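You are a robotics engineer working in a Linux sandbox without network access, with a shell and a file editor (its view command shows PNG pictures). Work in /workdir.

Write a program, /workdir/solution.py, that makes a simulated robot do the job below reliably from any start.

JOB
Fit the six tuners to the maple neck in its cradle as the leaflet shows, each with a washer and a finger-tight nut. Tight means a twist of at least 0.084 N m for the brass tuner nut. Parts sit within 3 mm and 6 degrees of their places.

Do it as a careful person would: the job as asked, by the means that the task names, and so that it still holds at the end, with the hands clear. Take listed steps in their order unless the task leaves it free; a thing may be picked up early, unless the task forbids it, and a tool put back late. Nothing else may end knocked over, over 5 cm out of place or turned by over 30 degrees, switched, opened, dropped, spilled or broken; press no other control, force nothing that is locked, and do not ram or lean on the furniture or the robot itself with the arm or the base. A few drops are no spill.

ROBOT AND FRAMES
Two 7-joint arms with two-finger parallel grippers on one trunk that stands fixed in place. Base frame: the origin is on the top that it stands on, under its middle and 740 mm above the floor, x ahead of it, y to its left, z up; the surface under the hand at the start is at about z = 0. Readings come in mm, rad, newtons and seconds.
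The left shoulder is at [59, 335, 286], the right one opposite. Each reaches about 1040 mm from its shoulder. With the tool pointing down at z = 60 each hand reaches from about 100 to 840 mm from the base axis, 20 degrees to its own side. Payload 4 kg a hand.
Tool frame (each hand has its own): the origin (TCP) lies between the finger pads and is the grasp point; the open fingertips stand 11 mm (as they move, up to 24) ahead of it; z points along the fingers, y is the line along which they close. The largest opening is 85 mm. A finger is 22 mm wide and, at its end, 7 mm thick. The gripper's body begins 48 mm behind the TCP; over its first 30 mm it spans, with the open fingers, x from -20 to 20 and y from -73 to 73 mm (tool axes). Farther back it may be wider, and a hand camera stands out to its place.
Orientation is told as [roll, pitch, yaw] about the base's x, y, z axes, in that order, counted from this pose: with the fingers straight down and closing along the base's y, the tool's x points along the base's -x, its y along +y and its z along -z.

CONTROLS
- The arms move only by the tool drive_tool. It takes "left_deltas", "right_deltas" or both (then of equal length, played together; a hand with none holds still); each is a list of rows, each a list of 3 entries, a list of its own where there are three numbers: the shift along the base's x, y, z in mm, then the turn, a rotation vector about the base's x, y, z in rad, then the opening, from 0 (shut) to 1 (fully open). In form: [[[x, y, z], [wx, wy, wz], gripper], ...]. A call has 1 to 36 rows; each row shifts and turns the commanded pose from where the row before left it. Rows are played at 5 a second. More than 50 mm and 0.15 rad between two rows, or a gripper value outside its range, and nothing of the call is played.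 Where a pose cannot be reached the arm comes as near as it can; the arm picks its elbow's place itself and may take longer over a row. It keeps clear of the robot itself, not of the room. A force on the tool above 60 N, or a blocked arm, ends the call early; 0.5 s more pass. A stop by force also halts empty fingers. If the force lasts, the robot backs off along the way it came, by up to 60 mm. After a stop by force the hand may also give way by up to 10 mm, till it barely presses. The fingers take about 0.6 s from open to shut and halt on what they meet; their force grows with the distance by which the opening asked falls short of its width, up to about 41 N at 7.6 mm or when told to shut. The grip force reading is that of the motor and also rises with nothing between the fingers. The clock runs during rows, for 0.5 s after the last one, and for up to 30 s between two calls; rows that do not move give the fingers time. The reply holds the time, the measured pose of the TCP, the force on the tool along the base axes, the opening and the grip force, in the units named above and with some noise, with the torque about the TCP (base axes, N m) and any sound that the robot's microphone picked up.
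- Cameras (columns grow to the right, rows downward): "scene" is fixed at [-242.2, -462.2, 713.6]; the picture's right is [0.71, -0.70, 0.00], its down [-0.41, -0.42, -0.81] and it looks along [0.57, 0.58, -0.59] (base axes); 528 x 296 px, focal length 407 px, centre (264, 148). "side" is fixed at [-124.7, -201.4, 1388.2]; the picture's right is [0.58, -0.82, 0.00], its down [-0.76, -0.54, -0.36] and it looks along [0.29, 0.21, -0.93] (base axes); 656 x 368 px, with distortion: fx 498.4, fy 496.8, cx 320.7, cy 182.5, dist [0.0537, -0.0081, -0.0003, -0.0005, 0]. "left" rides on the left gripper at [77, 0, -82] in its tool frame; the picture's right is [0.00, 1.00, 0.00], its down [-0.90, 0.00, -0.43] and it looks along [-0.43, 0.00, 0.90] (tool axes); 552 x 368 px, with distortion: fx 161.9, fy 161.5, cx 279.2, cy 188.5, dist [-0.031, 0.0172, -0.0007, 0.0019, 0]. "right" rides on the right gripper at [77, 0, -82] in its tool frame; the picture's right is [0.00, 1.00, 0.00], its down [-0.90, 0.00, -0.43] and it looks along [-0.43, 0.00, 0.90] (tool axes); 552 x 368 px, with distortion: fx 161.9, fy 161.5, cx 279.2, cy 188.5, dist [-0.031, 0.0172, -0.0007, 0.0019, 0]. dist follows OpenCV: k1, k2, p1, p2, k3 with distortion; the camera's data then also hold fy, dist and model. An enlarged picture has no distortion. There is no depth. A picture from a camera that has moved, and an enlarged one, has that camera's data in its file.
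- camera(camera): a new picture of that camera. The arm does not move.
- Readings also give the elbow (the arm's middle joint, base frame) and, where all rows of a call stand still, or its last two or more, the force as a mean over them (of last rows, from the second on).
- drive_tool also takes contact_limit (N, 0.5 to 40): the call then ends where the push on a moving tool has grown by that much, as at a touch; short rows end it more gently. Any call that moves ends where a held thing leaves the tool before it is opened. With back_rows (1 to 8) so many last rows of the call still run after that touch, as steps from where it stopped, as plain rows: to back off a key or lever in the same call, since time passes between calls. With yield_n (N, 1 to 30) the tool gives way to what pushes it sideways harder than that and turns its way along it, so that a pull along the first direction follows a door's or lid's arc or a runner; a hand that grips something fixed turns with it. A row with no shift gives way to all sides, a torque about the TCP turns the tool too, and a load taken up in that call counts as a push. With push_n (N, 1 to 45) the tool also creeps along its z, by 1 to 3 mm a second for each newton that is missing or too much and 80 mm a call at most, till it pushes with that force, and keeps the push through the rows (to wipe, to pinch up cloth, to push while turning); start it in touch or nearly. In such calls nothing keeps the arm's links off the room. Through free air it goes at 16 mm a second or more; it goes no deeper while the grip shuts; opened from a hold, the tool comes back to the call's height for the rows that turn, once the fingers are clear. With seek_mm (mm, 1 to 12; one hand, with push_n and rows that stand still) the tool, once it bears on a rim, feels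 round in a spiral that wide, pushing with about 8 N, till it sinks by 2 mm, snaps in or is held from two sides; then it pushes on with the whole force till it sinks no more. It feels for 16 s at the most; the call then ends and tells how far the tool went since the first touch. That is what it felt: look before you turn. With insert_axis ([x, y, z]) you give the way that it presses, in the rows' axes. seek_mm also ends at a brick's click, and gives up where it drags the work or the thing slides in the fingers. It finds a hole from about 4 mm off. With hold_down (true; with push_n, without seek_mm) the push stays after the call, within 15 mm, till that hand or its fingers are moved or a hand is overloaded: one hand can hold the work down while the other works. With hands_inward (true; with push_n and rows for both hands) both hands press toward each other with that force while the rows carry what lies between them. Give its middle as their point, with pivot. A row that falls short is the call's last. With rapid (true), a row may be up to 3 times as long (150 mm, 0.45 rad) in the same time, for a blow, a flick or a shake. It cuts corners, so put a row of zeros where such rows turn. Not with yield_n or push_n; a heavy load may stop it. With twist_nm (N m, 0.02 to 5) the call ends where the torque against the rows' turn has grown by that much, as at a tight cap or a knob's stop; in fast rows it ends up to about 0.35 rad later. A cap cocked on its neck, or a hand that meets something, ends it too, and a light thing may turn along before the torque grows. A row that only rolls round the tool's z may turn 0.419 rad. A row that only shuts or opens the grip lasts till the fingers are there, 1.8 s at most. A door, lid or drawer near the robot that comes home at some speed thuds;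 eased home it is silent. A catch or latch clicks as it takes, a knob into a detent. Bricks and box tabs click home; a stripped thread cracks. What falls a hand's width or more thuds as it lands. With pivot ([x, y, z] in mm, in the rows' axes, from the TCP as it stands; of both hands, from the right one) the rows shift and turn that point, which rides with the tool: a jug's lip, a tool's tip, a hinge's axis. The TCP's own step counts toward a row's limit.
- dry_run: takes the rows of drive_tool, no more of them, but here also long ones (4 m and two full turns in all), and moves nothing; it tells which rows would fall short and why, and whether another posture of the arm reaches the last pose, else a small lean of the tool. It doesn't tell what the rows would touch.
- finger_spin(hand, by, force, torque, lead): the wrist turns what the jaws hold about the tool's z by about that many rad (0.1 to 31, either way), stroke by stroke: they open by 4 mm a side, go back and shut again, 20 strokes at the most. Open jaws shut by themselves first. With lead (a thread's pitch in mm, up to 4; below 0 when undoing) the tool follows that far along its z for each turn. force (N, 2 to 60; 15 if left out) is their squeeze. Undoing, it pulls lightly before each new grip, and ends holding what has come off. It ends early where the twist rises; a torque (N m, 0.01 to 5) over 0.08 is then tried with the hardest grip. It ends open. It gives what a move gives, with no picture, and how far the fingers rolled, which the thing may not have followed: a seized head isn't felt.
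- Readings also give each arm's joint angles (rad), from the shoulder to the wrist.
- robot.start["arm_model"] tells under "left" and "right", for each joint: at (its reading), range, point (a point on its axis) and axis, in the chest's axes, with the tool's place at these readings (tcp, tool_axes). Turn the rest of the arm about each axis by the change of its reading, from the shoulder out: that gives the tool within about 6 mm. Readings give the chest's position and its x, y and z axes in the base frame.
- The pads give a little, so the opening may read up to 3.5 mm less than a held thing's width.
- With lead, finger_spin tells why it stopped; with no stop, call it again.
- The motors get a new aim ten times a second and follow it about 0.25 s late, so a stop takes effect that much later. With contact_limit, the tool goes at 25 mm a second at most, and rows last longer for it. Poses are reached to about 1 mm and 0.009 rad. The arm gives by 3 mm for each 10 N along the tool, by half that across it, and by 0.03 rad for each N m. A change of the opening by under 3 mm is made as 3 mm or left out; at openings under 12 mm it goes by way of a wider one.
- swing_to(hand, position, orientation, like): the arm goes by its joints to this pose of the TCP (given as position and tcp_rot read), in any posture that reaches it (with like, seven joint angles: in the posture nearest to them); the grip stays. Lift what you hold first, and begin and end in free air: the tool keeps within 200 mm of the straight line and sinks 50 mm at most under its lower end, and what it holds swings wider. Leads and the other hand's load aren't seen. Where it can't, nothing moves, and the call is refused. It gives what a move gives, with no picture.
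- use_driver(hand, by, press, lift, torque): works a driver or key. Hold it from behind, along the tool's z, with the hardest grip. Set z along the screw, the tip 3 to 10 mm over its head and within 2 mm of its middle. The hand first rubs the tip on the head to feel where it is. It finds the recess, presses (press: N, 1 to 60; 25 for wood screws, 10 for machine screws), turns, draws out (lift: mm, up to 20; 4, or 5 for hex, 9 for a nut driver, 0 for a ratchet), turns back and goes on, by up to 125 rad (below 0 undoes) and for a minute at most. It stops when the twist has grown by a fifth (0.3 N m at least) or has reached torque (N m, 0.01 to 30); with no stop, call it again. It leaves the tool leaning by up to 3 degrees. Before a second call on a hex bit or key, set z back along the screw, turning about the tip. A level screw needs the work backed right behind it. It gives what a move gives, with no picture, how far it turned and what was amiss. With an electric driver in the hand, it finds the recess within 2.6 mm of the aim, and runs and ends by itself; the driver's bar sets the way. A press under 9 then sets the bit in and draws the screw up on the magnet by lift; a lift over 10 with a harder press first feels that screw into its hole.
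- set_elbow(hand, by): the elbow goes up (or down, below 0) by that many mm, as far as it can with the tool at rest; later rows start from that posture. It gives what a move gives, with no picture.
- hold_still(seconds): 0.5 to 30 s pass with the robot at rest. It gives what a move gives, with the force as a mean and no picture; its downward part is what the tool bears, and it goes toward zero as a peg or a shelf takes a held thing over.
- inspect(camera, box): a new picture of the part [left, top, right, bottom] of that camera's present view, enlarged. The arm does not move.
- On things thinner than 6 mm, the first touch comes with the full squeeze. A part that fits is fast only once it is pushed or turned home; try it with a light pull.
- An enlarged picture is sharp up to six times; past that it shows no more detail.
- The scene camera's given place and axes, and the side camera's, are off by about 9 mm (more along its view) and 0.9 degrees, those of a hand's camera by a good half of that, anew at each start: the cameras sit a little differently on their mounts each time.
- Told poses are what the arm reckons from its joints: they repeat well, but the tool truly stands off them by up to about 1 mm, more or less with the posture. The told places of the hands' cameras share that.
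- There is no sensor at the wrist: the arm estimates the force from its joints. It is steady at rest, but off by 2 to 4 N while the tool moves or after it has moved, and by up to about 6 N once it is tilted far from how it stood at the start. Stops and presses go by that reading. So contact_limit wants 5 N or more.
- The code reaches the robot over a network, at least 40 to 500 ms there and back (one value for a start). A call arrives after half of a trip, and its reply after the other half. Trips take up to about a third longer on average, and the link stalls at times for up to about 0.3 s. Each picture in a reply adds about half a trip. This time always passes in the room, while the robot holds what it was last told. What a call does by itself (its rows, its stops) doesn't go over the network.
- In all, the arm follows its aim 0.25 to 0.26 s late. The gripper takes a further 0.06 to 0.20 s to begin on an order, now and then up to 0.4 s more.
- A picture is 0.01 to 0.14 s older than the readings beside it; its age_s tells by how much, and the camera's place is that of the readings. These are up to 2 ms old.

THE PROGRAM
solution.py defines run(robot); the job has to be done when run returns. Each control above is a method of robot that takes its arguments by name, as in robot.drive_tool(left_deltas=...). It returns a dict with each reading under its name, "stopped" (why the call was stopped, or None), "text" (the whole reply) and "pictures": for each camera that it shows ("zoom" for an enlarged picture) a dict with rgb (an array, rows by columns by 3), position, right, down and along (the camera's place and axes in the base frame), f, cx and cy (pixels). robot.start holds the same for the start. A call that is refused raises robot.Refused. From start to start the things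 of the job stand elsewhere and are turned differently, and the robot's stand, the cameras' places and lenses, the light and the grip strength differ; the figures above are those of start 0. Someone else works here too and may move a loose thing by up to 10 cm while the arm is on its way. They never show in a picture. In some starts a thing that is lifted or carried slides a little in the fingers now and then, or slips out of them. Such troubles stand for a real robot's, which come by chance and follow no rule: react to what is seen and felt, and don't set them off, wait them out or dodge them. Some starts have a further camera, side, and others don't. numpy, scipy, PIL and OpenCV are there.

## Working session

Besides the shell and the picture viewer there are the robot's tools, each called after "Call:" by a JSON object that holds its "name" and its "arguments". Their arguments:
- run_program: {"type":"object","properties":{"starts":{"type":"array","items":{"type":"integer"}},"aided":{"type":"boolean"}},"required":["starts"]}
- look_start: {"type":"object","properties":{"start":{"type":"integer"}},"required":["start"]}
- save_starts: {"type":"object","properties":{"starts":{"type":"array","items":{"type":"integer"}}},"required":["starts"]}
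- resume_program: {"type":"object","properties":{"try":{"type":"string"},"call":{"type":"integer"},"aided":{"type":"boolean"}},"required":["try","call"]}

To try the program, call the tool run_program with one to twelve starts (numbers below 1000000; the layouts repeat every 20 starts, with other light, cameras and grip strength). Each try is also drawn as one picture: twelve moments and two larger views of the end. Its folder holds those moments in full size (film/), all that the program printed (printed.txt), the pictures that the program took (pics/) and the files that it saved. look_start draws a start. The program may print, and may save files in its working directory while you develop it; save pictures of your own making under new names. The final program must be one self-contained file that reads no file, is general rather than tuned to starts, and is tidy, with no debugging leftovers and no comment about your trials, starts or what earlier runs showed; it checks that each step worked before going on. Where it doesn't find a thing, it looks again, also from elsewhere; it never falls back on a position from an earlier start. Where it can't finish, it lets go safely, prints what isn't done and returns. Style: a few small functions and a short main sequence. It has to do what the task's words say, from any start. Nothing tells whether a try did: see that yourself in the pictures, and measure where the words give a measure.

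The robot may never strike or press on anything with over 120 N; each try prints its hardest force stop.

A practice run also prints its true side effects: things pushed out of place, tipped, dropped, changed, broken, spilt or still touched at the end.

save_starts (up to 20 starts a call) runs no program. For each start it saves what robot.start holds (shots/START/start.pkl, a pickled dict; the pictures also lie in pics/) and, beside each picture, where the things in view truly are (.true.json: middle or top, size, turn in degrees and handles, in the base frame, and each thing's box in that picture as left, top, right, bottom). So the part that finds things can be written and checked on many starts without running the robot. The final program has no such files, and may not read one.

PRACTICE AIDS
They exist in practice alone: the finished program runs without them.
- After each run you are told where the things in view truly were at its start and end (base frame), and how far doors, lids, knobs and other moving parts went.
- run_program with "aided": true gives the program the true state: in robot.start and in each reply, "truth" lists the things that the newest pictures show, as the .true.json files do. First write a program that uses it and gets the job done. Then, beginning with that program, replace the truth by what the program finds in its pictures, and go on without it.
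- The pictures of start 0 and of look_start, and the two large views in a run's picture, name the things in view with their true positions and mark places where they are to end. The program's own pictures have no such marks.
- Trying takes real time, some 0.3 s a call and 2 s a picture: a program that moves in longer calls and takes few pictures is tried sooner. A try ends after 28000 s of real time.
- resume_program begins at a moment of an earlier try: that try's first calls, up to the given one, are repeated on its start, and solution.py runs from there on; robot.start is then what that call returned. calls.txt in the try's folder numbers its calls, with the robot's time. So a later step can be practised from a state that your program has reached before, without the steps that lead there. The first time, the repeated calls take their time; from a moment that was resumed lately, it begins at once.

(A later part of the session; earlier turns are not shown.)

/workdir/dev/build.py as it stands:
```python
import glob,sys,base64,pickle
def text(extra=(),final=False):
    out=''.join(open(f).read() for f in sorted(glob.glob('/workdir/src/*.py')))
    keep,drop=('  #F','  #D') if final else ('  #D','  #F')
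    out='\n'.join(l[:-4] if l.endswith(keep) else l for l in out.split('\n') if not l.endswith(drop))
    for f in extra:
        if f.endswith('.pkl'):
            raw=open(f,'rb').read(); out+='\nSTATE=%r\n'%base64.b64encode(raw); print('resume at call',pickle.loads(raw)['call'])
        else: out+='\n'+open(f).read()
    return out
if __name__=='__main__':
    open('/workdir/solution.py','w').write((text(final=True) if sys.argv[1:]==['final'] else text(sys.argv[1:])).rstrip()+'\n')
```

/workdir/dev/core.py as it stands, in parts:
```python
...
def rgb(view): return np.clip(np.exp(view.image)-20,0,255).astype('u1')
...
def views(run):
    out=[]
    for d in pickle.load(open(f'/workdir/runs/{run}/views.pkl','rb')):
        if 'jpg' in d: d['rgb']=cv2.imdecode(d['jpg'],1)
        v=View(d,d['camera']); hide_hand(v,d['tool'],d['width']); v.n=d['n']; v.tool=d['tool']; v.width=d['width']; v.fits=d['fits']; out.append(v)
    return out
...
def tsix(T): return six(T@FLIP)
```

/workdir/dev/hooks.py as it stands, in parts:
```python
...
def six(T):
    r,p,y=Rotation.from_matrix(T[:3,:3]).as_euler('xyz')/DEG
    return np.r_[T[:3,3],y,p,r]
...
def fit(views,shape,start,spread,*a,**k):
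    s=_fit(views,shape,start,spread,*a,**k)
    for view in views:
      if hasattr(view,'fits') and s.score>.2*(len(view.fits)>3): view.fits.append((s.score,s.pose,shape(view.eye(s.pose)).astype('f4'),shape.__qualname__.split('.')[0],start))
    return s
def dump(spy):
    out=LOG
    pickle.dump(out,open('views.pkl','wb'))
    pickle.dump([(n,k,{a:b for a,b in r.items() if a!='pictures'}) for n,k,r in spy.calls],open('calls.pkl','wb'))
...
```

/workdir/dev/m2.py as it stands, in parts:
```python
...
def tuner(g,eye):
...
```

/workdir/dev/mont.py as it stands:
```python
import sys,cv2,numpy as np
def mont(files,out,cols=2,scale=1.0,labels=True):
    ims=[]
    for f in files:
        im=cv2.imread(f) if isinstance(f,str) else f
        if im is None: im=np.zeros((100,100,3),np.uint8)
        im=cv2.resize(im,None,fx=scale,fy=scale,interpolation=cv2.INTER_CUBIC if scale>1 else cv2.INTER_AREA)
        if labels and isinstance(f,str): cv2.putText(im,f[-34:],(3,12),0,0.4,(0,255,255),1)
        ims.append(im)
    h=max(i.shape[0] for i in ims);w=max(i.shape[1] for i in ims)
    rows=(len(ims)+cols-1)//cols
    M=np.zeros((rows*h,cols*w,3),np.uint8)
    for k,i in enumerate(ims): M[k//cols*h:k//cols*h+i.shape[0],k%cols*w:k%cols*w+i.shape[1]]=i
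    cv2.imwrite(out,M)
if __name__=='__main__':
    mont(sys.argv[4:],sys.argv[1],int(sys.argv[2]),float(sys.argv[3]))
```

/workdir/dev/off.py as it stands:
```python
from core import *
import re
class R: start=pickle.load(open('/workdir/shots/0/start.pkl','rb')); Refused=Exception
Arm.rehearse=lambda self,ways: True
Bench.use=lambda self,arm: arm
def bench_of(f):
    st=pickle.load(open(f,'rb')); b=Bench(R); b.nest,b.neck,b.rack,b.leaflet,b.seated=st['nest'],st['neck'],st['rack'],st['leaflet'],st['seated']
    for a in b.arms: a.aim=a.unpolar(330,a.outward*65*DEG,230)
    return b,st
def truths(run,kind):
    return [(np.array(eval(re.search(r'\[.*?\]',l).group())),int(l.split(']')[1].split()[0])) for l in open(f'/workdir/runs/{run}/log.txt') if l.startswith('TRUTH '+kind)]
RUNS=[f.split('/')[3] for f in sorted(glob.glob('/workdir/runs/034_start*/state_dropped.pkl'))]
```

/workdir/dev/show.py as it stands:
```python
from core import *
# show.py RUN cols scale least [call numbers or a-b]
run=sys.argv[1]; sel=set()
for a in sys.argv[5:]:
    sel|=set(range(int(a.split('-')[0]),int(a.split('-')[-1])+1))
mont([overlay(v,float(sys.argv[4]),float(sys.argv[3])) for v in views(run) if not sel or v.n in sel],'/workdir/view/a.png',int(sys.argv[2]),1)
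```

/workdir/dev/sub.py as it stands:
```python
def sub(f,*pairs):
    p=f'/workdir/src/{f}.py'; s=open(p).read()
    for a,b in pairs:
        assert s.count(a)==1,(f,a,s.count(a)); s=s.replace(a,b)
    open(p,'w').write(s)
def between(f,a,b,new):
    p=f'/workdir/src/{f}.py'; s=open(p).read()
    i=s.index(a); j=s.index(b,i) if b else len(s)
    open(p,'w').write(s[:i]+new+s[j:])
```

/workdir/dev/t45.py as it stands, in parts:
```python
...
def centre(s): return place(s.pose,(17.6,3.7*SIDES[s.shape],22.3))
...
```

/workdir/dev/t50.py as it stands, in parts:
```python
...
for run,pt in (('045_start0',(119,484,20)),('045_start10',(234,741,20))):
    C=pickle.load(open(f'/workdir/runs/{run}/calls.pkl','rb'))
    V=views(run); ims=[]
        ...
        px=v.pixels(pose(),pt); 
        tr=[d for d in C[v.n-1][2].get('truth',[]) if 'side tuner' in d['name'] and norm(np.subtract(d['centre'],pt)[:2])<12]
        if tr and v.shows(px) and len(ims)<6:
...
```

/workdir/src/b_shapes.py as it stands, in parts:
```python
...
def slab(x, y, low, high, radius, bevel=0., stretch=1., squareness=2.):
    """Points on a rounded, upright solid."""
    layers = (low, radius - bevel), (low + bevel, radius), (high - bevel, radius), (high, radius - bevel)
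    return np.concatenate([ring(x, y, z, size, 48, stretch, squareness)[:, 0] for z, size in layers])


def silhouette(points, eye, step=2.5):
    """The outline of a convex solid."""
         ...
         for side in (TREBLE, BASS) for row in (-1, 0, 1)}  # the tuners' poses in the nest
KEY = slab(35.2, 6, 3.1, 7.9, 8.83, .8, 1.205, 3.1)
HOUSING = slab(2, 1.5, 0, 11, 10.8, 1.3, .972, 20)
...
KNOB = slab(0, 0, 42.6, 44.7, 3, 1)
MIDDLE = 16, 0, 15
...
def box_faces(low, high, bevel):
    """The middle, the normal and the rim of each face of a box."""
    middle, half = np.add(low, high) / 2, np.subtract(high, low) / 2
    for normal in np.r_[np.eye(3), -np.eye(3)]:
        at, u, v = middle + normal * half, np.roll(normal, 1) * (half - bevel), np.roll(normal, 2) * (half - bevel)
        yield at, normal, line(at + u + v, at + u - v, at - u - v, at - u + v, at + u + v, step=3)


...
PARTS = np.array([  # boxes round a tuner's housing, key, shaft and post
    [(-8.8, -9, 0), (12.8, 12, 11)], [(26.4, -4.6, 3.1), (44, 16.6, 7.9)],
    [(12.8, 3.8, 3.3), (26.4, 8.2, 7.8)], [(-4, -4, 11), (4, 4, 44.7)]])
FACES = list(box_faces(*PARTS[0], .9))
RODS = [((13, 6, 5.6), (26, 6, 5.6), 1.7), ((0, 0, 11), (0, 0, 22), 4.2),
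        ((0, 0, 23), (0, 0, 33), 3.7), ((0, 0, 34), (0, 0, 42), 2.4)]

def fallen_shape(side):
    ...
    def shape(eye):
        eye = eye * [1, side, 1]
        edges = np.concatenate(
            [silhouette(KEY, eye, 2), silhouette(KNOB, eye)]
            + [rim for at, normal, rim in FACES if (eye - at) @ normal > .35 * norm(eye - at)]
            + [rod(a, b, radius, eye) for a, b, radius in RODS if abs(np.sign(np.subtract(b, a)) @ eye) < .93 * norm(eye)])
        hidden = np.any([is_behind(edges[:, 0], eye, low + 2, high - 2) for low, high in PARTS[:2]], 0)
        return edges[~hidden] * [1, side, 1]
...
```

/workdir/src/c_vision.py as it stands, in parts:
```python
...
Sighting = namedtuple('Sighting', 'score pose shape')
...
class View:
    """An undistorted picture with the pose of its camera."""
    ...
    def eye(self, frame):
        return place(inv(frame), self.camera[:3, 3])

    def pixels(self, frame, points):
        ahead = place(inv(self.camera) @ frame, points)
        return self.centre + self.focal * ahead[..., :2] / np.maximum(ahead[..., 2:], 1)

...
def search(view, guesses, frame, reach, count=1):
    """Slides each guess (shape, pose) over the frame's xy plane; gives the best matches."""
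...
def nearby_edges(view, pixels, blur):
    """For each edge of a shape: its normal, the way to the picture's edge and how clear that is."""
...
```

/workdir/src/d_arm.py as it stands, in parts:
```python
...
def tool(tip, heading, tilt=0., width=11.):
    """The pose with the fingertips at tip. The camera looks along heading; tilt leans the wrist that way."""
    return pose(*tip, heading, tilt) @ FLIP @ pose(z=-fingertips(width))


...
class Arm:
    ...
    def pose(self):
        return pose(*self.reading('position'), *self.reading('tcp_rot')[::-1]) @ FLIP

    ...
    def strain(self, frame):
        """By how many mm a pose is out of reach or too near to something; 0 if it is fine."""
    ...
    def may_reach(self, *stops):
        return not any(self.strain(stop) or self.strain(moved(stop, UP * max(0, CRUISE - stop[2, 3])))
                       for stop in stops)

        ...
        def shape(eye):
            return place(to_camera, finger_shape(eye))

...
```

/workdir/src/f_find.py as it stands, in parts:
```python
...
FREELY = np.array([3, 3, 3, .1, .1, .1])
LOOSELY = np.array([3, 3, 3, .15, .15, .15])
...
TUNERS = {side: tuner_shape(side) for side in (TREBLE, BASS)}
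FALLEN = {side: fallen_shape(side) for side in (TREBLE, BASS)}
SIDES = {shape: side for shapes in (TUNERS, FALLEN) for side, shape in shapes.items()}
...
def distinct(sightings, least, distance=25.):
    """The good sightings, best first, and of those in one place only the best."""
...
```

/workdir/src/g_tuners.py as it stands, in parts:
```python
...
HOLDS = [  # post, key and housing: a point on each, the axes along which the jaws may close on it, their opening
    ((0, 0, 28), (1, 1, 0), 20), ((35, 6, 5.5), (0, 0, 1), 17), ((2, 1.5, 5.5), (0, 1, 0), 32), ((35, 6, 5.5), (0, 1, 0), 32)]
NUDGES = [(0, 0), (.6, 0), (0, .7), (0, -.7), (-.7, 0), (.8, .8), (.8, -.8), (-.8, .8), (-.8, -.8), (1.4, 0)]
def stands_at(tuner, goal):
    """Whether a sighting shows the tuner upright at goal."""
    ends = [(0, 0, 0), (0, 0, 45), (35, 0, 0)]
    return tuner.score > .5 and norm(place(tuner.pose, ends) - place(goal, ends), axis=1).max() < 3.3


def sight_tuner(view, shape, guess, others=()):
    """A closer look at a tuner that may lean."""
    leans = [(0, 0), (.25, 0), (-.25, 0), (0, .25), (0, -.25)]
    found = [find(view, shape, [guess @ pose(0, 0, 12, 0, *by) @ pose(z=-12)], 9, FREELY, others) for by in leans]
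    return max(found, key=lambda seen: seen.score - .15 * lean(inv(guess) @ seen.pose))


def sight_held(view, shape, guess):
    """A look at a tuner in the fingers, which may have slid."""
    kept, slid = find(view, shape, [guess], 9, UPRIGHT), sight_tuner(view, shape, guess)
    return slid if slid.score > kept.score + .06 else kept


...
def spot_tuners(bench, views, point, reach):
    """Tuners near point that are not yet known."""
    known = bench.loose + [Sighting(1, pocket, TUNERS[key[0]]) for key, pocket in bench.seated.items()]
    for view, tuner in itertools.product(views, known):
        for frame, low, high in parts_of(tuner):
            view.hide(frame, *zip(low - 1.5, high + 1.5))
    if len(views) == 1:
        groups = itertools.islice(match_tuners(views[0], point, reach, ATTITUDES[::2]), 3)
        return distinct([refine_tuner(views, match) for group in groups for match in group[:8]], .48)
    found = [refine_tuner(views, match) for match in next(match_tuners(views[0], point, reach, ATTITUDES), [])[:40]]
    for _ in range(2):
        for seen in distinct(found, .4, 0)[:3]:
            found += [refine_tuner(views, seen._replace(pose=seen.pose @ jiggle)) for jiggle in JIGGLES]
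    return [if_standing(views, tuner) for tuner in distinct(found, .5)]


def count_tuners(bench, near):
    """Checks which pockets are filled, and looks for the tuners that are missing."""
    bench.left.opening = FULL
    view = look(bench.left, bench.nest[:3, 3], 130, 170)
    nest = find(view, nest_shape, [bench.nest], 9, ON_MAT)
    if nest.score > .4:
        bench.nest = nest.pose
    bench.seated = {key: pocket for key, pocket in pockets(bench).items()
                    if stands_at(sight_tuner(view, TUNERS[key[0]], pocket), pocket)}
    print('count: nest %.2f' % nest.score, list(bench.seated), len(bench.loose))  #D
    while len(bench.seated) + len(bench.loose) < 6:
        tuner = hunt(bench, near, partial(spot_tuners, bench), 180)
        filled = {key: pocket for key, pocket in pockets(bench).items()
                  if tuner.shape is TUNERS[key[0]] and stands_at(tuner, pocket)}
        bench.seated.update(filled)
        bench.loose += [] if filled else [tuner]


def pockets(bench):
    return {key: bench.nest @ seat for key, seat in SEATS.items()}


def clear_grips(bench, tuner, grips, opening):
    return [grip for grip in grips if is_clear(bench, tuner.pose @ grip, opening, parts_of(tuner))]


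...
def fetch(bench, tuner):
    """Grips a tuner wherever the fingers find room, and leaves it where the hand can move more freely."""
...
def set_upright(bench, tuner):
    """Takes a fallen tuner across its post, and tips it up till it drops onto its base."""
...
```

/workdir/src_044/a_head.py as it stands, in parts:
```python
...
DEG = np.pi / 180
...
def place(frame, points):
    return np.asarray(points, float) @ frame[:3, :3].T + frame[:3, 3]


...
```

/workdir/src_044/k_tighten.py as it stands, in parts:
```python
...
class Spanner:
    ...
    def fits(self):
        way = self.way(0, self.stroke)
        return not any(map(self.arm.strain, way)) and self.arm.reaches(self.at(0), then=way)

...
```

View /workdir/view/a.png

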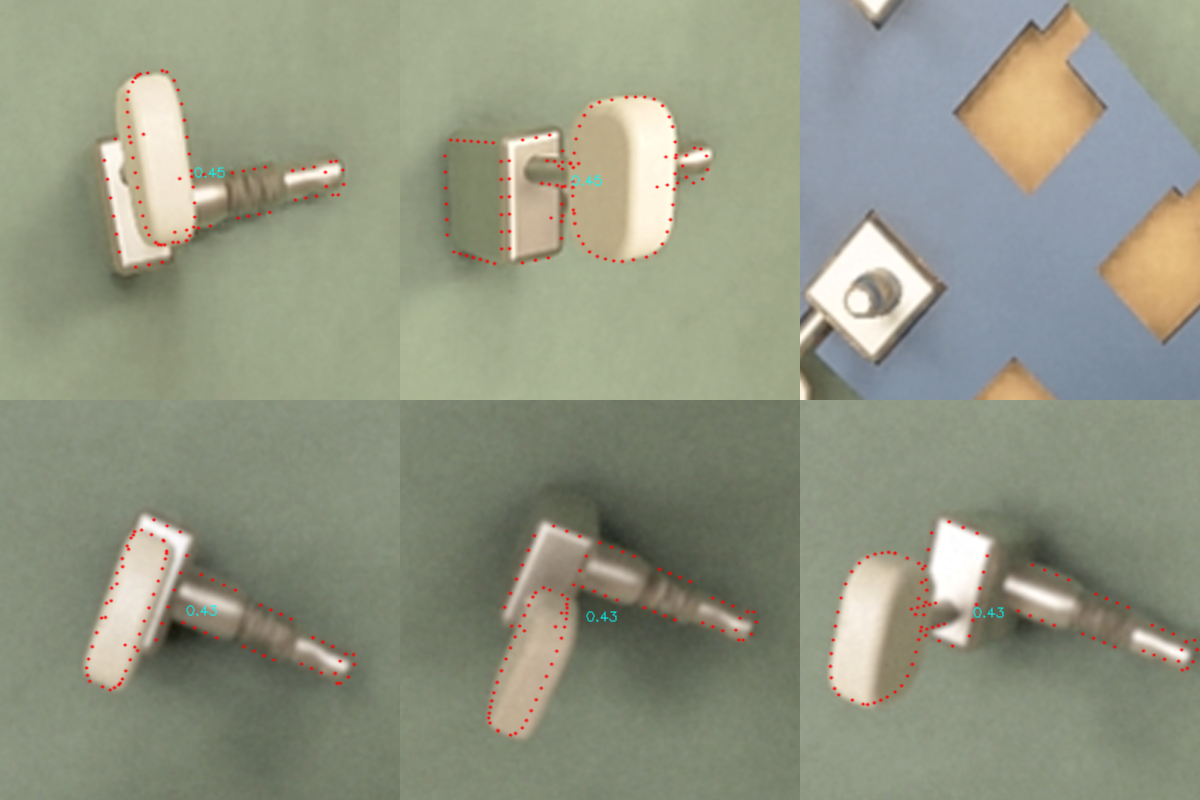

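```bash
cd /workdir/dev; cat > mkset2.py <<'E'
from off import *
out=[]
for run in sorted(glob.glob('/workdir/runs/045_start*')):
    run=run.split('/')[3]; C=pickle.load(open(f'/workdir/runs/{run}/calls.pkl','rb')); V=views(run); seen=[]
    for i,v in enumerate(V[:-1]):
        if i and any(f[1] is g[1] for f in v.fits[-5:] for g in V[i-1].fits[-5:]): continue
        multi=[f for f in v.fits if f[3]=='fallen_shape' and any(f[1] is g[1] for g in V[i+1].fits)]
        if not multi: continue
        f=max(multi,key=lambda f:f[0]); vs=[w for w in V[i:i+3] if any(f[1] is g[1] for g in w.fits)]
        mid=place(f[1],MIDDLE)
        tr=[d for d in C[v.n-1][2].get('truth',[]) if 'side tuner' in d['name'] and norm(np.subtract(d['centre'],mid)[:2])<18]
        side=None
        for s in (1,-1):
            e=FALLEN[s](v.eye(f[1]))
            if e.shape==f[2].shape and np.allclose(e,f[2],atol=.01): side=s
        key=tuple((mid/6).round())
        if key in seen: continue
        seen.append(key)
        t=min(tr,key=lambda d:norm(np.subtract(d['centre'],place(f[1],(17.6,3.7*(side or 1),22.3))))) if tr else None
        print(run,v.n,len(vs),'%.2f'%f[0],side,six(f[1]).round(),t and (t['name'][:4],t['tilt'],round(norm(np.subtract(t['centre'],place(f[1],(17.6,3.7*(side or 1),22.3)))),1)))
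        for w in vs: w.fits=[]
        out.append(dict(run=run,n=v.n,views=[dict(rgb=rgb(w),camera=w.camera,f=w.focal,cx=w.centre[0]+.5,cy=w.centre[1]+.5,free=w.free) for w in vs],pose=f[1],side=side,truth=t,score=f[0]))
pickle.dump(out,open('set2.pkl','wb'))
E
python3 mkset2.py | cut -c1-130
```

```text
045_start0 87 3 0.55 -1 [334. 316.   8.  28.  -2. -83.] ('bass', 90, np.float64(1.8))
045_start0 114 3 0.69 -1 [329. 299.   1. 150.   1.  -1.] ('bass', 0, np.float64(1.4))
045_start0 140 3 0.70 1 [271. 367.   1. -79.   0.  -0.] ('treb', 0, np.float64(1.6))
045_start0 188 3 0.55 -1 [294. 238.   8. 142.  -3. -85.] ('bass', 90, np.float64(1.7))
045_start0 230 3 0.66 -1 [ 83. 205.   1. -67.   2.  -7.] ('bass', 0, np.float64(2.5))
045_start0 302 2 0.45 -1 [ 143.  491.   12. -169.  -79.  177.] ('bass', 100, np.float64(1.1))
045_start0 364 3 0.33 1 [396. 222.  -4. -10. -70. 101.] None
045_start0 388 3 0.35 1 [ -7. 730.  -9.  -1. -34. -91.] None
045_start0 400 3 0.31 1 [ 431.  222.   23. -178.   29.  -87.] None
045_start0 418 3 0.16 1 [-121.  464.   44.  -44.   86.  137.] None
045_start0 499 3 0.23 -1 [451. -24.  24. -92.  50.  89.] None
045_start0 508 3 0.30 1 [ 445. -106.   19.   79.   73. -101.] None
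045_start0 525 3 0.31 1 [ 399. -215.    1.   99.  -47.  171.] None
045_start0 534 3 0.36 1 [ 395. -239.   27.    2.    6.  -91.] None
045_start0 566 3 0.38 -1 [ 442. -239.   25.  179.   25.   90.] None
045_start0 698 3 0.36 -1 [  3. 727.   1.   4.   3. -89.] None
045_start0 711 3 0.34 1 [ 432.  219.   38.  178.   16. -104.] None
045_start0 723 2 0.34 1 [387. 729.  18.   1.  17. -86.] None
045_start0 861 3 0.28 -1 [ 451. -161.    6.  -84.   12.   93.] None
045_start10 134 3 0.68 -1 [ 55. 681.   1. 133.  -0.  -0.] ('bass', 0, np.float64(1.8))
045_start10 159 3 0.72 1 [179. 556.  25.   1.  -1. 175.] ('bass', 0, np.float64(33.0))
045_start10 227 3 0.29 -1 [349. 490.  26.  -0.  18.  89.] None
045_start10 238 3 0.43 1 [ 217.  726.    9. -130.  -89.    2.] ('treb', 90, np.float64(1.7))
045_start10 280 3 0.32 -1 [390. 487.  35. -57.  72. 118.] None
045_start10 299 3 0.27 -1 [391. 453.  19. -27.  80. 149.] None
045_start10 408 3 0.30 1 [384. 486.  46. 177.  26. -96.] None
045_start10 465 3 0.30 1 [ 390.  485.   34.    6.   82. -178.] None
045_start10 536 3 0.34 1 [ 406.   32.   21. -180.   13.   84.] None
045_start14 87 3 0.64 1 [135. 604.  20. 175.  -1. -23.] ('treb', 24, np.float64(1.5))
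045_start14 141 3 0.32 -1 [365. 553.  24.  -4.  19.  89.] None
045_start14 181 3 0.35 1 [403. 550.  27. 178.  -1. -92.] None
045_start14 190 3 0.33 1 [414. 504.  25.  91.  19. -81.] None
045_start14 209 3 0.35 -1 [408. 329.  12.  87.  19. -93.] None
045_start14 218 3 0.33 -1 [409. 307.  14.  88.  22. -93.] None
045_start14 227 3 0.28 1 [411. 337.  23.  93.  19. -90.] None
045_start14 253 3 0.27 1 [402. 243.  23.  77.  70. -99.] None
045_start14 281 3 0.38 -1 [ 395.   96.    2. -101.  -86.    7.] None
045_start14 290 3 0.37 -1 [410. 130.  16.  94.  16. -91.] None
045_start14 328 3 0.36 1 [ 438. -150.   33.  -98.   26.  -86.] None
045_start14 351 3 0.53 -1 [  58.  678.   10.  -32.  -87. -178.] ('bass', 90, np.float64(0.7))
045_start14 378 3 0.72 -1 [ 42. 683.   0. 150.  -0.   0.] ('bass', 0, np.float64(0.7))
045_start14 441 3 0.71 -1 [266. 785.   1. 139.   0.  -0.] ('bass', 0, np.float64(1.2))
045_start17 79 3 0.55 -1 [ 231.  547.   25. -103.  -83.  105.] ('bass', 90, np.float64(1.2))
045_start17 104 3 0.57 -1 [336. 556.   9.  84. -88. -25.] ('bass', 90, np.float64(1.7))
045_start17 130 3 0.74 -1 [326. 545.   0.  89.  -0.   0.] ('bass', 0, np.float64(1.0))
045_start17 170 3 0.73 1 [116. 589.   1. 110.  -0.  -1.] ('treb', 0, np.float64(1.6))
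045_start17 225 3 0.59 1 [ 215.  706.   17. -137.   -5. -110.] ('treb', 107, np.float64(1.0))
045_start17 250 3 0.25 1 [170. 620.  23.  -1.  21. 104.] None
045_start17 261 3 0.59 1 [ 145.  751.   10. -169.   -1.   96.] ('treb', 90, np.float64(2.2))
045_start17 289 3 0.72 1 [ 144.  751.    1. -112.   -0.    0.] ('treb', 0, np.float64(2.2))
045_start17 315 3 0.74 1 [228. 547.  24.   1.  -2. 173.] ('bass', 0, np.float64(32.9))
045_start2 97 3 0.62 -1 [ 80. 727.  10.  66.  -2. -96.] ('bass', 90, np.float64(2.0))
045_start2 125 3 0.70 -1 [ 66. 722.   1.  68.  -1.   1.] ('bass', 0, np.float64(2.2))
045_start2 165 3 0.74 -1 [ 70. 700.  -0. 101.  -2.   6.] ('bass', 0, np.float64(3.1))
045_start2 221 3 0.68 -1 [116. 694.  15. 118.   1. 166.] ('treb', 0, np.float64(30.2))
045_start5 96 3 0.32 1 [297. 322.   1. 157. -62. -63.] None
045_start5 111 3 0.32 -1 [ 486.  120.   -7. -173.  -60.  -98.] None
045_start5 150 3 0.37 1 [491.  66.   8.  87.  19. -93.] None
045_start5 169 3 0.36 1 [494. -71.  29.  89.  16. -92.] None
045_start5 261 3 0.39 1 [ 42. 681.  -3.  -3.  -9. -85.] None
045_start5 273 3 0.36 1 [ 499. -226.    9.   94.   17.  -89.] None
045_start5 282 3 0.35 -1 [ 498. -127.   23.  -95.   19.   85.] None
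045_start5 323 3 0.36 -1 [ 485. -341.   27.  179.    4.   93.] None
045_start5 399 3 0.52 -1 [ 210.  202.   36. -114.   45. -117.] ('bass', 106, np.float64(1.4))
045_start5 430 3 0.55 -1 [ 209.  206.   35. -105.   25. -109.] ('bass', 104, np.float64(0.9))
045_start5 458 2 0.66 -1 [138. 219.  -0.  17.   0.  -1.] ('bass', 0, np.float64(0.4))
045_start5 544 3 0.72 -1 [391. 314.  -0.  -4.  -1.   0.] ('bass', 0, np.float64(0.6))
045_start5 627 3 0.72 -1 [280. 381.   0.  33.  -1.   1.] ('bass', 0, np.float64(1.2))
045_start5 663 3 0.72 1 [171. 564.   0. -68.  -1.   0.] ('treb', 0, np.float64(0.9))
045_start8 132 3 0.62 1 [186. 299.  26. 169.  -4. -82.] ('treb', 84, np.float64(1.7))
045_start8 159 3 0.71 1 [327. 316.   0. 134.  -1.  -0.] ('treb', 0, np.float64(2.0))
045_start8 175 3 0.35 -1 [407. 216.  25.  -3.  20.  88.] None
045_start8 189 3 0.52 1 [ 217.  159.   24.  113.   -7. -111.] ('treb', 107, np.float64(2.4))
045_start8 224 3 0.71 1 [323. 209.  -0. -71.  -0.   1.] ('treb', 0, np.float64(0.7))
045_start8 287 3 0.50 1 [293. 249.  11.   1.  -5.  96.] ('treb', 100, np.float64(2.6))
045_start8 313 3 0.70 1 [327. 234.   1.   7.   0.  -0.] ('treb', 0, np.float64(0.9))
045_start8 372 3 0.68 1 [ 86. 205.   1. 180.  -1.   1.] ('treb', 0, np.float64(1.7))
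045_start8 436 3 0.44 -1 [ 211.  350.   29.  130.  -85. -170.] ('treb', 101, np.float64(20.1))
045_start8 459 3 0.33 1 [ 440.  215.   27. -179.   27.  -89.] None
045_start8 521 3 0.26 -1 [446. 110.  26. -64.  74. 115.] None
045_start8 629 3 0.38 -1 [512.  -4.  44.  93. -33.  86.] None
045_start8 638 3 0.31 1 [ 540.   97.   50.  118.  -59. -109.] None
045_start8 655 3 0.39 1 [ 401. -246.   24.    2.    4.  -85.] None
045_start8 664 3 0.38 -1 [ 401. -246.   22.    2.   16.  -91.] None
045_start8 706 3 0.35 1 [ 462. -237.   18.   94.    9.  -89.] None
045_start8 757 3 0.64 1 [ 212.  351.   32. -128.   -1.  103.] ('treb', 101, np.float64(1.3))
045_start9 97 3 0.61 -1 [227. 285.  22.  17.  18. -27.] ('bass', 33, np.float64(1.4))
045_start9 129 3 0.73 -1 [325. 271.   1.  14.  -0.   1.] ('bass', 0, np.float64(1.6))
045_start9 183 3 0.71 1 [ 334.  354.    1. -135.    0.    1.] ('treb', 0, np.float64(1.9))
045_start9 252 3 0.74 1 [458. 433.   1. -31.   0.   1.] ('treb', 0, np.float64(1.7))
045_start9 274 3 0.71 -1 [229. 256.  16.   1.   0.  -0.] ('bass', 0, np.float64(2.2))
045_start9 437 3 0.21 -1 [169. 342.   9.  93.  11.  13.] None
045_start9 478 3 0.68 -1 [477. 376.   1. 175.  -0.  -1.] ('bass', 0, np.float64(1.9))
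045_start9 529 3 0.73 -1 [340. 269.   1.   2.  -0.   1.] ('bass', 0, np.float64(1.9))
```

```bash
cd /workdir/dev; cat > t52.py <<'E'
from off import *
S=pickle.load(open('set2.pkl','rb'))
def mk(d):
    v=View(d,d['camera']); v.free=d['free']; return v
good=[s for s in S if s['truth'] and s['truth']['tilt']>20 and norm(np.subtract(s['truth']['centre'],place(s['pose'],(17.6,3.7*s['side'],22.3))))<3.5]
for s in good: s['V']=[mk(d) for d in s['views']]
print(len(good))
P=dict(kx=35.2,ky=6,klo=3.1,khi=7.9,kr=8.83,kb=.8,ks=1.205,kq=3.1,fb=.9,hx0=-8.8,hy0=-9,hz0=0,hx1=12.8,hy1=12,hz1=11,r0=1.7,r1=4.2,r2=3.7,r3=2.4,nr=3,nhi=44.7,nlo=42.6,cut=.35)
step=dict(ks=.03,kq=.4,cut=.12)
def setp(p):
    global KEY,KNOB,FACES,RODS
    KEY=slab(p['kx'],p['ky'],p['klo'],p['khi'],p['kr'],p['kb'],p['ks'],p['kq']); KNOB=slab(0,0,p['nlo'],p['nhi'],p['nr'],1)
    FACES=list(box_faces((p['hx0'],p['hy0'],p['hz0']),(p['hx1'],p['hy1'],p['hz1']),p['fb']))
    RODS=[((13,6,5.6),(26,6,5.6),p['r0']),((0,0,11),(0,0,22),p['r1']),((0,0,23),(0,0,33),p['r2']),((0,0,34),(0,0,42),p['r3'])]
def sc(s):
    r=[]
    for v in s['V']:
        e=FALLEN[s['side']](v.eye(s['pose'])); px=v.pixels(s['pose'],e); w=nearby_edges(v,px,1.)[2]; r.append(w.mean())
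    return np.mean(r)
def total(p): setp(p); return np.mean([sc(s) for s in good])
for it in range(5):
    setp(P)
    for s in good: s['pose']=fit(s['V'],FALLEN[s['side']],s['pose'],LOOSELY,1).pose
    best=total(P); print(it,'%.3f'%best,np.array([sc(s) for s in good]))
    for k in P:
        if k=='cut': continue
        for d in (1,-1):
            for n in range(4):
                q=dict(P); q[k]+=d*step.get(k,.25); t=total(q)
                if t>best+.0003: best,P=t,q
                else: break
print({k:round(v,2) for k,v in P.items()})
E
time python3 t52.py
```

```text
18
0 0.547 [0.55 0.52 0.45 0.44 0.64 0.53 0.54 0.57 0.6  0.59 0.62 0.52 0.52 0.57 0.53 0.5  0.56 0.59]
1 0.546 [0.56 0.52 0.45 0.44 0.64 0.53 0.54 0.58 0.6  0.58 0.62 0.53 0.53 0.57 0.53 0.5  0.54 0.59]
2 0.545 [0.55 0.52 0.45 0.44 0.64 0.53 0.54 0.58 0.6  0.59 0.62 0.52 0.53 0.57 0.52 0.5  0.54 0.58]
3 0.544 [0.55 0.52 0.45 0.44 0.64 0.53 0.54 0.58 0.6  0.58 0.62 0.52 0.53 0.56 0.53 0.5  0.54 0.59]
4 0.546 [0.55 0.52 0.44 0.44 0.64 0.53 0.54 0.58 0.59 0.59 0.62 0.52 0.53 0.57 0.53 0.5  0.55 0.59]
{'kx': 35.2, 'ky': 6, 'klo': 3.1, 'khi': 7.9, 'kr': 8.83, 'kb': 0.8, 'ks': 1.21, 'kq': 3.1, 'fb': 0.9, 'hx0': -8.8, 'hy0': -9, 'hz0': 0, 'hx1': 12.8, 'hy1': 12, 'hz1': 11, 'r0': 1.7, 'r1': 4.2, 'r2': 3.7, 'r3': 2.4, 'nr': 3, 'nhi': 44.7, 'nlo': 42.6, 'cut': 0.35}
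real	0m16.086s
user	0m15.899s
sys	0m0.189s
```

```bash
cd /workdir/dev; sed -i 's/^    global KEY,KNOB,FACES,RODS/    import core/; s/^    KEY=slab\(.*\); KNOB=/    core.KEY=slab\1; core.KNOB=/; s/^    FACES=/    core.FACES=/; s/^    RODS=/    core.RODS=/' t52.py; time python3 t52.py
```

```text
18
0 0.547 [0.55 0.52 0.45 0.44 0.64 0.53 0.54 0.57 0.6  0.59 0.62 0.52 0.52 0.57 0.53 0.5  0.56 0.59]
1 0.585 [0.61 0.59 0.5  0.47 0.65 0.58 0.57 0.61 0.64 0.64 0.67 0.58 0.58 0.59 0.56 0.53 0.59 0.59]
2 0.614 [0.68 0.62 0.55 0.53 0.67 0.61 0.59 0.66 0.63 0.65 0.67 0.59 0.59 0.65 0.6  0.52 0.62 0.61]
3 0.631 [0.7  0.64 0.55 0.54 0.68 0.62 0.61 0.68 0.66 0.68 0.68 0.6  0.63 0.67 0.61 0.54 0.66 0.61]
4 0.636 [0.7  0.65 0.56 0.55 0.68 0.62 0.61 0.69 0.65 0.7  0.69 0.59 0.63 0.67 0.62 0.56 0.67 0.61]
{'kx': 35.2, 'ky': 6, 'klo': 2.35, 'khi': 8.65, 'kr': 8.58, 'kb': 0.8, 'ks': 1.24, 'kq': 3.1, 'fb': 0.9, 'hx0': -8.55, 'hy0': -8.75, 'hz0': 0.25, 'hx1': 12.8, 'hy1': 11.25, 'hz1': 10.75, 'r0': 2.2, 'r1': 4.45, 'r2': 3.7, 'r3': 2.65, 'nr': 2.25, 'nhi': 44.45, 'nlo': 43.35, 'cut': 0.35}
real	0m17.090s
user	0m16.988s
sys	0m0.166s
```

```bash
cd /workdir/dev; python3 - <<'E'
s=open('t52.py').read()
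s=s.replace("s['truth']['tilt']>20 and ","(s['truth']['tilt']>20 or s['n']%2) and ")
s=s.replace("for it in range(5):","P.update({'klo': 2.35, 'khi': 8.65, 'kr': 8.58, 'kb': 0.8, 'ks': 1.24, 'kq': 3.1, 'fb': 0.9, 'hx0': -8.55, 'hy0': -8.75, 'hz0': 0.25, 'hx1': 12.8, 'hy1': 11.25, 'hz1': 10.75, 'r0': 2.2, 'r1': 4.45, 'r2': 3.7, 'r3': 2.65, 'nr': 2.75, 'nhi': 44.45, 'nlo': 42.6})\nfor it in range(7):")
s=s.replace("step.get(k,.25)","step.get(k,.2)").replace("print(it,'%.3f'%best,np.array([sc(s) for s in good]))","print(it,'%.3f'%best)")
s+="""
print(np.array([sc(s) for s in good]))
import core
up=[s for s in good if s['truth']['tilt']<5]
def ups(): return np.array([fit(s['V'][:1],TUNERS[s['side']],s['pose'],FREELY).score for s in up])
print(ups()); core.KNOB=slab(0, 0, 42.6, 44.7, 3, 1); print(ups()); core.KEY=slab(35.2, 6, 3.1, 7.9, 8.83, .8, 1.205, 3.1); print(ups())
"""
open('t53.py','w').write(s)
E
time python3 t53.py
```

```text
29
0 0.683
1 0.687
2 0.690
3 0.690
4 0.690
5 0.690
6 0.690
{'kx': 35.2, 'ky': 6, 'klo': 2.35, 'khi': 8.65, 'kr': 8.58, 'kb': 1.0, 'ks': 1.24, 'kq': 3.1, 'fb': 0.9, 'hx0': -8.55, 'hy0': -8.75, 'hz0': 0.25, 'hx1': 12.8, 'hy1': 11.25, 'hz1': 10.75, 'r0': 2.2, 'r1': 4.65, 'r2': 3.7, 'r3': 2.85, 'nr': 2.15, 'nhi': 44.65, 'nlo': 42.6, 'cut': 0.35}
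[0.71 0.67 0.56 0.56 0.68 0.63 0.76 0.63 0.68 0.66 0.72 0.79 0.69 0.83 0.77 0.59 0.65 0.78 0.77 0.67 0.77 0.62 0.56 0.73 0.67 0.6  0.76 0.72 0.75]
[0.74 0.75 0.73 0.73 0.67 0.72 0.77 0.66 0.67 0.79 0.68]
[0.71 0.74 0.69 0.71 0.66 0.67 0.74 0.66 0.66 0.77 0.67]
[0.69 0.72 0.67 0.7  0.65 0.67 0.72 0.66 0.65 0.75 0.66]
real	0m33.167s
user	0m32.847s
sys	0m0.191s
```

```bash
cd /workdir/dev; python3 - <<'E'
from sub import *
sub('b_shapes',
("KEY = slab(35.2, 6, 3.1, 7.9, 8.83, .8, 1.205, 3.1)","KEY = slab(35.2, 6, 2.35, 8.65, 8.6, 1, 1.24, 3.1)"),
("[(-8.8, -9, 0), (12.8, 12, 11)], [(26.4, -4.6, 3.1), (44, 16.6, 7.9)],","[(-8.5, -8.7, .2), (12.8, 11.3, 10.8)], [(26.6, -4.6, 2.4), (43.8, 16.6, 8.6)],"),
("""RODS = [((13, 6, 5.6), (26, 6, 5.6), 1.7), ((0, 0, 11), (0, 0, 22), 4.2),
        ((0, 0, 23), (0, 0, 33), 3.7), ((0, 0, 34), (0, 0, 42), 2.4)]""","""RODS = [((13, 6, 5.6), (26, 6, 5.6), 2.2), ((0, 0, 11), (0, 0, 22), 4.6),
        ((0, 0, 23), (0, 0, 33), 3.7), ((0, 0, 34), (0, 0, 44), 2.85)]"""),
("[silhouette(KEY, eye, 2), silhouette(KNOB, eye)]","[silhouette(KEY, eye, 2), silhouette(KNOB * (.72, .72, 1), eye)]"))
E
cat > t54.py <<'E'
from off import *
import sys
def near_truth(C,n): return [d for d in C[n-1][2].get('truth',[]) if 'side tuner' in d['name']]
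for run in sys.argv[1:]:
    C=pickle.load(open(f'/workdir/runs/{run}/calls.pkl','rb')); V=views(run)
    L=sorted(int(re.search(r'lost(\d+)',f).group(1)) for f in glob.glob(f'/workdir/runs/{run}/state_lost*.pkl'))
    for a,z in list(zip(L,L[1:]+[9999]))[:6]:
        b,st=bench_of(f'/workdir/runs/{run}/state_lost{a}.pkl'); b.loose=[Sighting(s,p,TUNERS[d]) for s,p,d in st['loose']]
        known=[t.pose for t in b.loose]+list(b.seated.values()); k=0
        for v in V:
            if not(a<v.n<z and abs(v.tool[2,3]-200)<3) or k>=2: continue
            ray=v.camera[:3,:3]@np.r_[(np.array(v.image.shape[1::-1])/2-v.centre)/v.focal,1]; cell=v.camera[:3,3]+ray*(10-v.camera[2,3])/ray[2]
            T=[d for d in near_truth(C,v.n) if norm(np.subtract(d['centre'],cell)[:2])<90 and all(norm(place(p,(17.6,0,22))-d['centre'])>8 for p in known)]
            if not T or T[0]['tilt']<5: continue
            k+=1; old=max(f[0] for f in v.fits); t=time.time(); F=spot_tuners(b,[v],cell,95)
            print(run,a,v.n,T[0]['centre'],T[0]['tilt'],'old %.2f'%old,[('%.2f'%f.score,int(norm((place(f.pose,(17.6,0,22))-T[0]['centre'])[:2]))) for f in F],'%.0f s'%(time.time()-t),flush=True)
E
(python3 t54.py 045_start0 045_start5 045_start14 > /tmp/a.txt &  python3 t54.py 045_start8 045_start10 045_start17 > /tmp/b.txt; wait); cat /tmp/a.txt /tmp/b.txt
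```

```text
045_start0 71 84 [340.0, 343.0, 13.0] 90 old 0.59 [('0.70', 2), ('0.49', 162)] 8 s
045_start0 183 186 [268.0, 231.0, 13.0] 90 old 0.62 [('0.69', 0)] 8 s
045_start0 290 298 [119.0, 484.0, 24.0] 100 old 0.58 [('0.61', 2)] 8 s
045_start0 290 618 [119.0, 484.0, 24.0] 100 old 0.63 [('0.54', 6)] 8 s
045_start5 83 86 [228.0, 186.0, 18.0] 106 old 0.48 [('0.60', 2)] 7 s
045_start5 83 91 [228.0, 186.0, 18.0] 106 old 0.41 [('0.59', 3)] 8 s
045_start5 424 427 [227.0, 186.0, 23.0] 104 old 0.63 [('0.66', 1)] 7 s
045_start14 81 84 [118.0, 593.0, 38.0] 24 old 0.72 [('0.70', 5)] 7 s
045_start14 121 126 [79.0, 670.0, 26.0] 90 old 0.45 [('0.56', 6)] 7 s
045_start14 121 348 [79.0, 670.0, 26.0] 90 old 0.51 [('0.65', 2)] 7 s
045_start8 126 129 [165.0, 281.0, 26.0] 84 old 0.74 [('0.77', 0)] 8 s
045_start8 165 186 [190.0, 167.0, 15.0] 107 old 0.65 [('0.67', 1)] 8 s
045_start8 281 284 [312.0, 227.0, 11.0] 100 old 0.61 [('0.65', 1)] 8 s
045_start10 206 215 [234.0, 741.0, 26.0] 90 old 0.40 [('0.56', 3)] 7 s
045_start10 206 235 [234.0, 741.0, 26.0] 90 old 0.52 [('0.66', 4)] 7 s
045_start17 73 76 [208.0, 541.0, 41.0] 90 old 0.58 [('0.73', 2)] 8 s
045_start17 98 101 [328.0, 536.0, 26.0] 90 old 0.59 [('0.71', 2)] 8 s
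045_start17 219 222 [214.0, 679.0, 7.0] 107 old 0.67 [('0.64', 4)] 7 s
```

```bash
cd /workdir/dev; cat > t55.py <<'E'
from off import *
import sys
for run in sys.argv[1:]:
    C=pickle.load(open(f'/workdir/runs/{run}/calls.pkl','rb')); V=views(run)
    b,st=bench_of(sorted(glob.glob(f'/workdir/runs/{run}/state_*.pkl'))[0]); yes=[];no=[];k=0
    for v in V:
        if abs(v.tool[2,3]-130)<3 and v.fits and v.fits[0][3]=='nest_shape' and k<5:
            k+=1; b.nest=v.fits[0][1]; T=[d for d in C[v.n-1][2].get('truth',[]) if 'side tuner' in d['name']]
            for key,p in pockets(b).items():
                s=sight_tuner(v,TUNERS[key[0]],p); there=any(norm(place(p,(17.6,3.7*key[0],22.3))-d['centre'])<4 for d in T)
                ok=stands_at(s._replace(score=1),p)
                (yes if there else no).append(round(s.score,2)*(1 if ok else -1))
    print(run,'filled',np.array(sorted(yes)[:6]),'empty',np.array(sorted(no)[-4:]),flush=True)
E
(python3 t55.py 045_start0 045_start5 045_start14 045_start2 > /tmp/a.txt &  python3 t55.py 045_start8 045_start10 045_start17 045_start9 > /tmp/b.txt; wait); cat /tmp/a.txt /tmp/b.txt; python3 show.py 045_start8 3 .8 .62 757-764
```

```text
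045_start0 filled [0.68] empty [0.26 0.26 0.27 0.28]
045_start5 filled [0.63 0.64 0.64 0.69] empty [-0.24  0.25  0.25  0.26]
045_start14 filled [-0.5   0.63  0.69  0.7   0.71  0.71] empty [0.24 0.25 0.26 0.27]
045_start2 filled [0.62 0.69 0.7  0.74 0.74 0.74] empty [0.27 0.28 0.29 0.29]
045_start8 filled [0.7  0.71] empty [0.24 0.25 0.25 0.25]
045_start10 filled [-0.62 -0.59  0.67] empty [-0.22 -0.21  0.23  0.24]
045_start17 filled [0.71 0.71 0.73 0.75 0.76] empty [0.24 0.25 0.27 0.29]
045_start9 filled [-0.7   0.65  0.69  0.69  0.7   0.71] empty [0.23 0.26 0.29 0.32]
```

View /workdir/view/a.png

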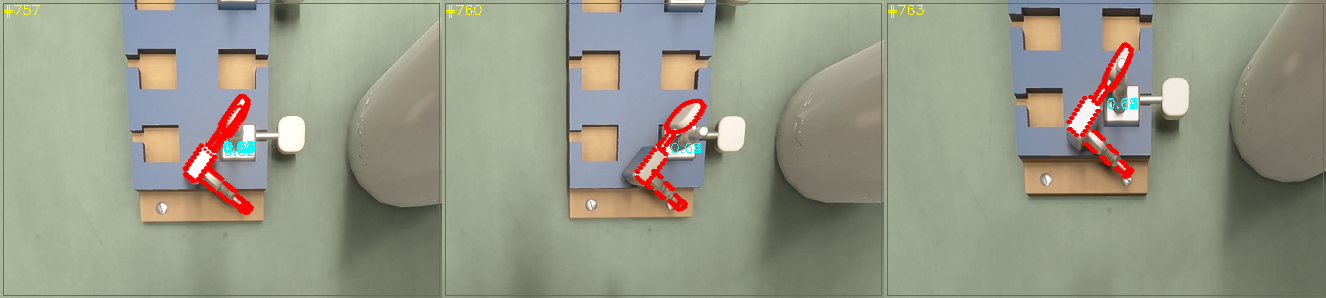

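```bash
cd /workdir/dev; sed -i 's/^                (yes if there/                if there and not ok: print(v.n,key,six(inv(p)@s.pose),six(inv(p)@find(v,TUNERS[key[0]],[p],9,UPRIGHT).pose),find(v,TUNERS[key[0]],[p],9,UPRIGHT).score,six(b.nest))\n&/' t55.py; python3 t55.py 045_start10 045_start9
cat > t56.py <<'E'
from off import *
import core
f=sorted(glob.glob('/workdir/runs/045_start8/state_lost*.pkl'),key=lambda f:int(re.search(r'lost(\d+)',f).group(1)))[-1]
b,st=bench_of(f); b.loose=[Sighting(s,p,TUNERS[d]) for s,p,d in st['loose']]
t=Sighting(.6,pose(212.39,350.53,31.67,-127.63*DEG,-.38*DEG,100.78*DEG),FALLEN[1])
def rel(bench,tuner,grips,goals,opening=26):
    c=clear_grips(bench,tuner,grips,opening); r=[(a.side,tsix(tuner.pose@g)[3:5].round()) for a in b.arms for g in c if a.may_reach(tuner.pose@g)]
    ra=sum(a.may_reach(tuner.pose@g) for a in b.arms for g in grips)
    print(opening,len(grips),'clear',len(c),'reach',ra,'both',len(r),r[:2],'min strain',min([(round(a.strain(tuner.pose@g)),a.side,tuple(tsix(tuner.pose@g)[3:5].round().tolist())) for a in b.arms for g in c],default=None)); return False
core.relocate=rel
set_upright(b,t)
try: fetch(b,t)
except Trouble: pass
E
python3 t56.py | cut -c1-200
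```

```text
128 (-1, -1) [ 1.86 -0.29 -3.37 -0.55 -1.63  0.67] [ 0.57  0.15  0.01 -0.17 -0.1   0.01] 0.5543882519702865 [157.01 596.46  20.     0.18   0.     0.  ]
194 (-1, -1) [-0.39  2.18  3.7  -1.85  0.27  1.34] [ 0.49  0.08  0.01 -0.14 -0.06  0.01] 0.543209132326887 [156.63 596.17  20.     0.11   0.     0.  ]
045_start10 filled [-0.62 -0.59  0.67] empty [-0.22 -0.21  0.23  0.24]
246 (-1, -1) [-0.33  1.61  2.87 -1.32  0.41  1.1 ] [ 0.3   0.23  0.06 -0.2   0.    0.03] 0.6901650633908119 [206.57 296.47  20.     0.     0.     0.  ]
045_start9 filled [-0.7   0.65  0.69  0.69  0.7   0.71] empty [0.23 0.26 0.29 0.32]
26 28 clear 0 reach 0 both 0 [] min strain None
20 28 clear 0 reach 18 both 0 [] min strain None
17 28 clear 0 reach 10 both 0 [] min strain None
32 0 clear 0 reach 0 both 0 [] min strain None
32 0 clear 0 reach 0 both 0 [] min strain None
20 84 clear 0 reach 39 both 0 [] min strain None
17 56 clear 0 reach 19 both 0 [] min strain None
32 0 clear 0 reach 0 both 0 [] min strain None
32 0 clear 0 reach 0 both 0 [] min strain None
20 28 clear 8 reach 18 both 0 [] min strain (34, 'right', (-45.0, -12.0))
17 28 clear 0 reach 10 both 0 [] min strain None
32 0 clear 0 reach 0 both 0 [] min strain None
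32 0 clear 0 reach 0 both 0 [] min strain None
20 84 clear 14 reach 39 both 0 [] min strain (34, 'right', (-45.0, -12.0))
17 56 clear 0 reach 19 both 0 [] min strain None
32 0 clear 0 reach 0 both 0 [] min strain None
32 0 clear 0 reach 0 both 0 [] min strain None
```

```bash
cd /workdir/dev; python3 - <<'E'
from sub import *
sub('g_tuners',
("""    ((0, 0, 28), (1, 1, 0), 20), ((35, 6, 5.5), (0, 0, 1), 17), ((2, 1.5, 5.5), (0, 1, 0), 32), ((35, 6, 5.5), (0, 1, 0), 32)]""",
"""    ((0, 0, 28), (1, 1, 0), 20), ((35, 6, 5.5), (0, 0, 1), 18), ((2, 1.5, 5.5), (0, 1, 0), 32),
    ((35, 6, 5.5), (0, 1, 0), 32), ((0, 0, 42), (1, 1, 0), 18)]"""),
("distinct(found, .5)]","distinct(found, .46)]"),
("if stands_at(sight_tuner(view, TUNERS[key[0]], pocket), pocket)}","if stands_at(sight_held(view, TUNERS[key[0]], pocket), pocket)}"),
('"""A look at a tuner in the fingers, which may have slid."""','"""A look at a tuner in the fingers or in a pocket, which may have slid."""'))
E
python3 t56.py | cut -c1-200 | grep -v ' 0 clear'
```

```text
26 28 clear 0 reach 0 both 0 [] min strain None
20 28 clear 0 reach 18 both 0 [] min strain None
18 28 clear 0 reach 10 both 0 [] min strain None
18 28 clear 6 reach 12 both 0 [] min strain (66, 'left', (-45.0, -36.0))
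20 84 clear 0 reach 39 both 0 [] min strain None
18 56 clear 0 reach 19 both 0 [] min strain None
18 84 clear 10 reach 28 both 0 [] min strain (35, 'left', (-60.0, -36.0))
20 28 clear 8 reach 18 both 0 [] min strain (34, 'right', (-45.0, -12.0))
18 28 clear 0 reach 10 both 0 [] min strain None
18 28 clear 26 reach 16 both 12 [('left', array([150., -36.])), ('left', array([-30.,  36.]))] min strain (0, 'left', (-30.0, 36.0))
20 84 clear 14 reach 39 both 0 [] min strain (34, 'right', (-45.0, -12.0))
18 56 clear 0 reach 19 both 0 [] min strain None
18 84 clear 34 reach 32 both 12 [('left', array([150., -36.])), ('left', array([-30.,  36.]))] min strain (0, 'left', (-30.0, 36.0))
```

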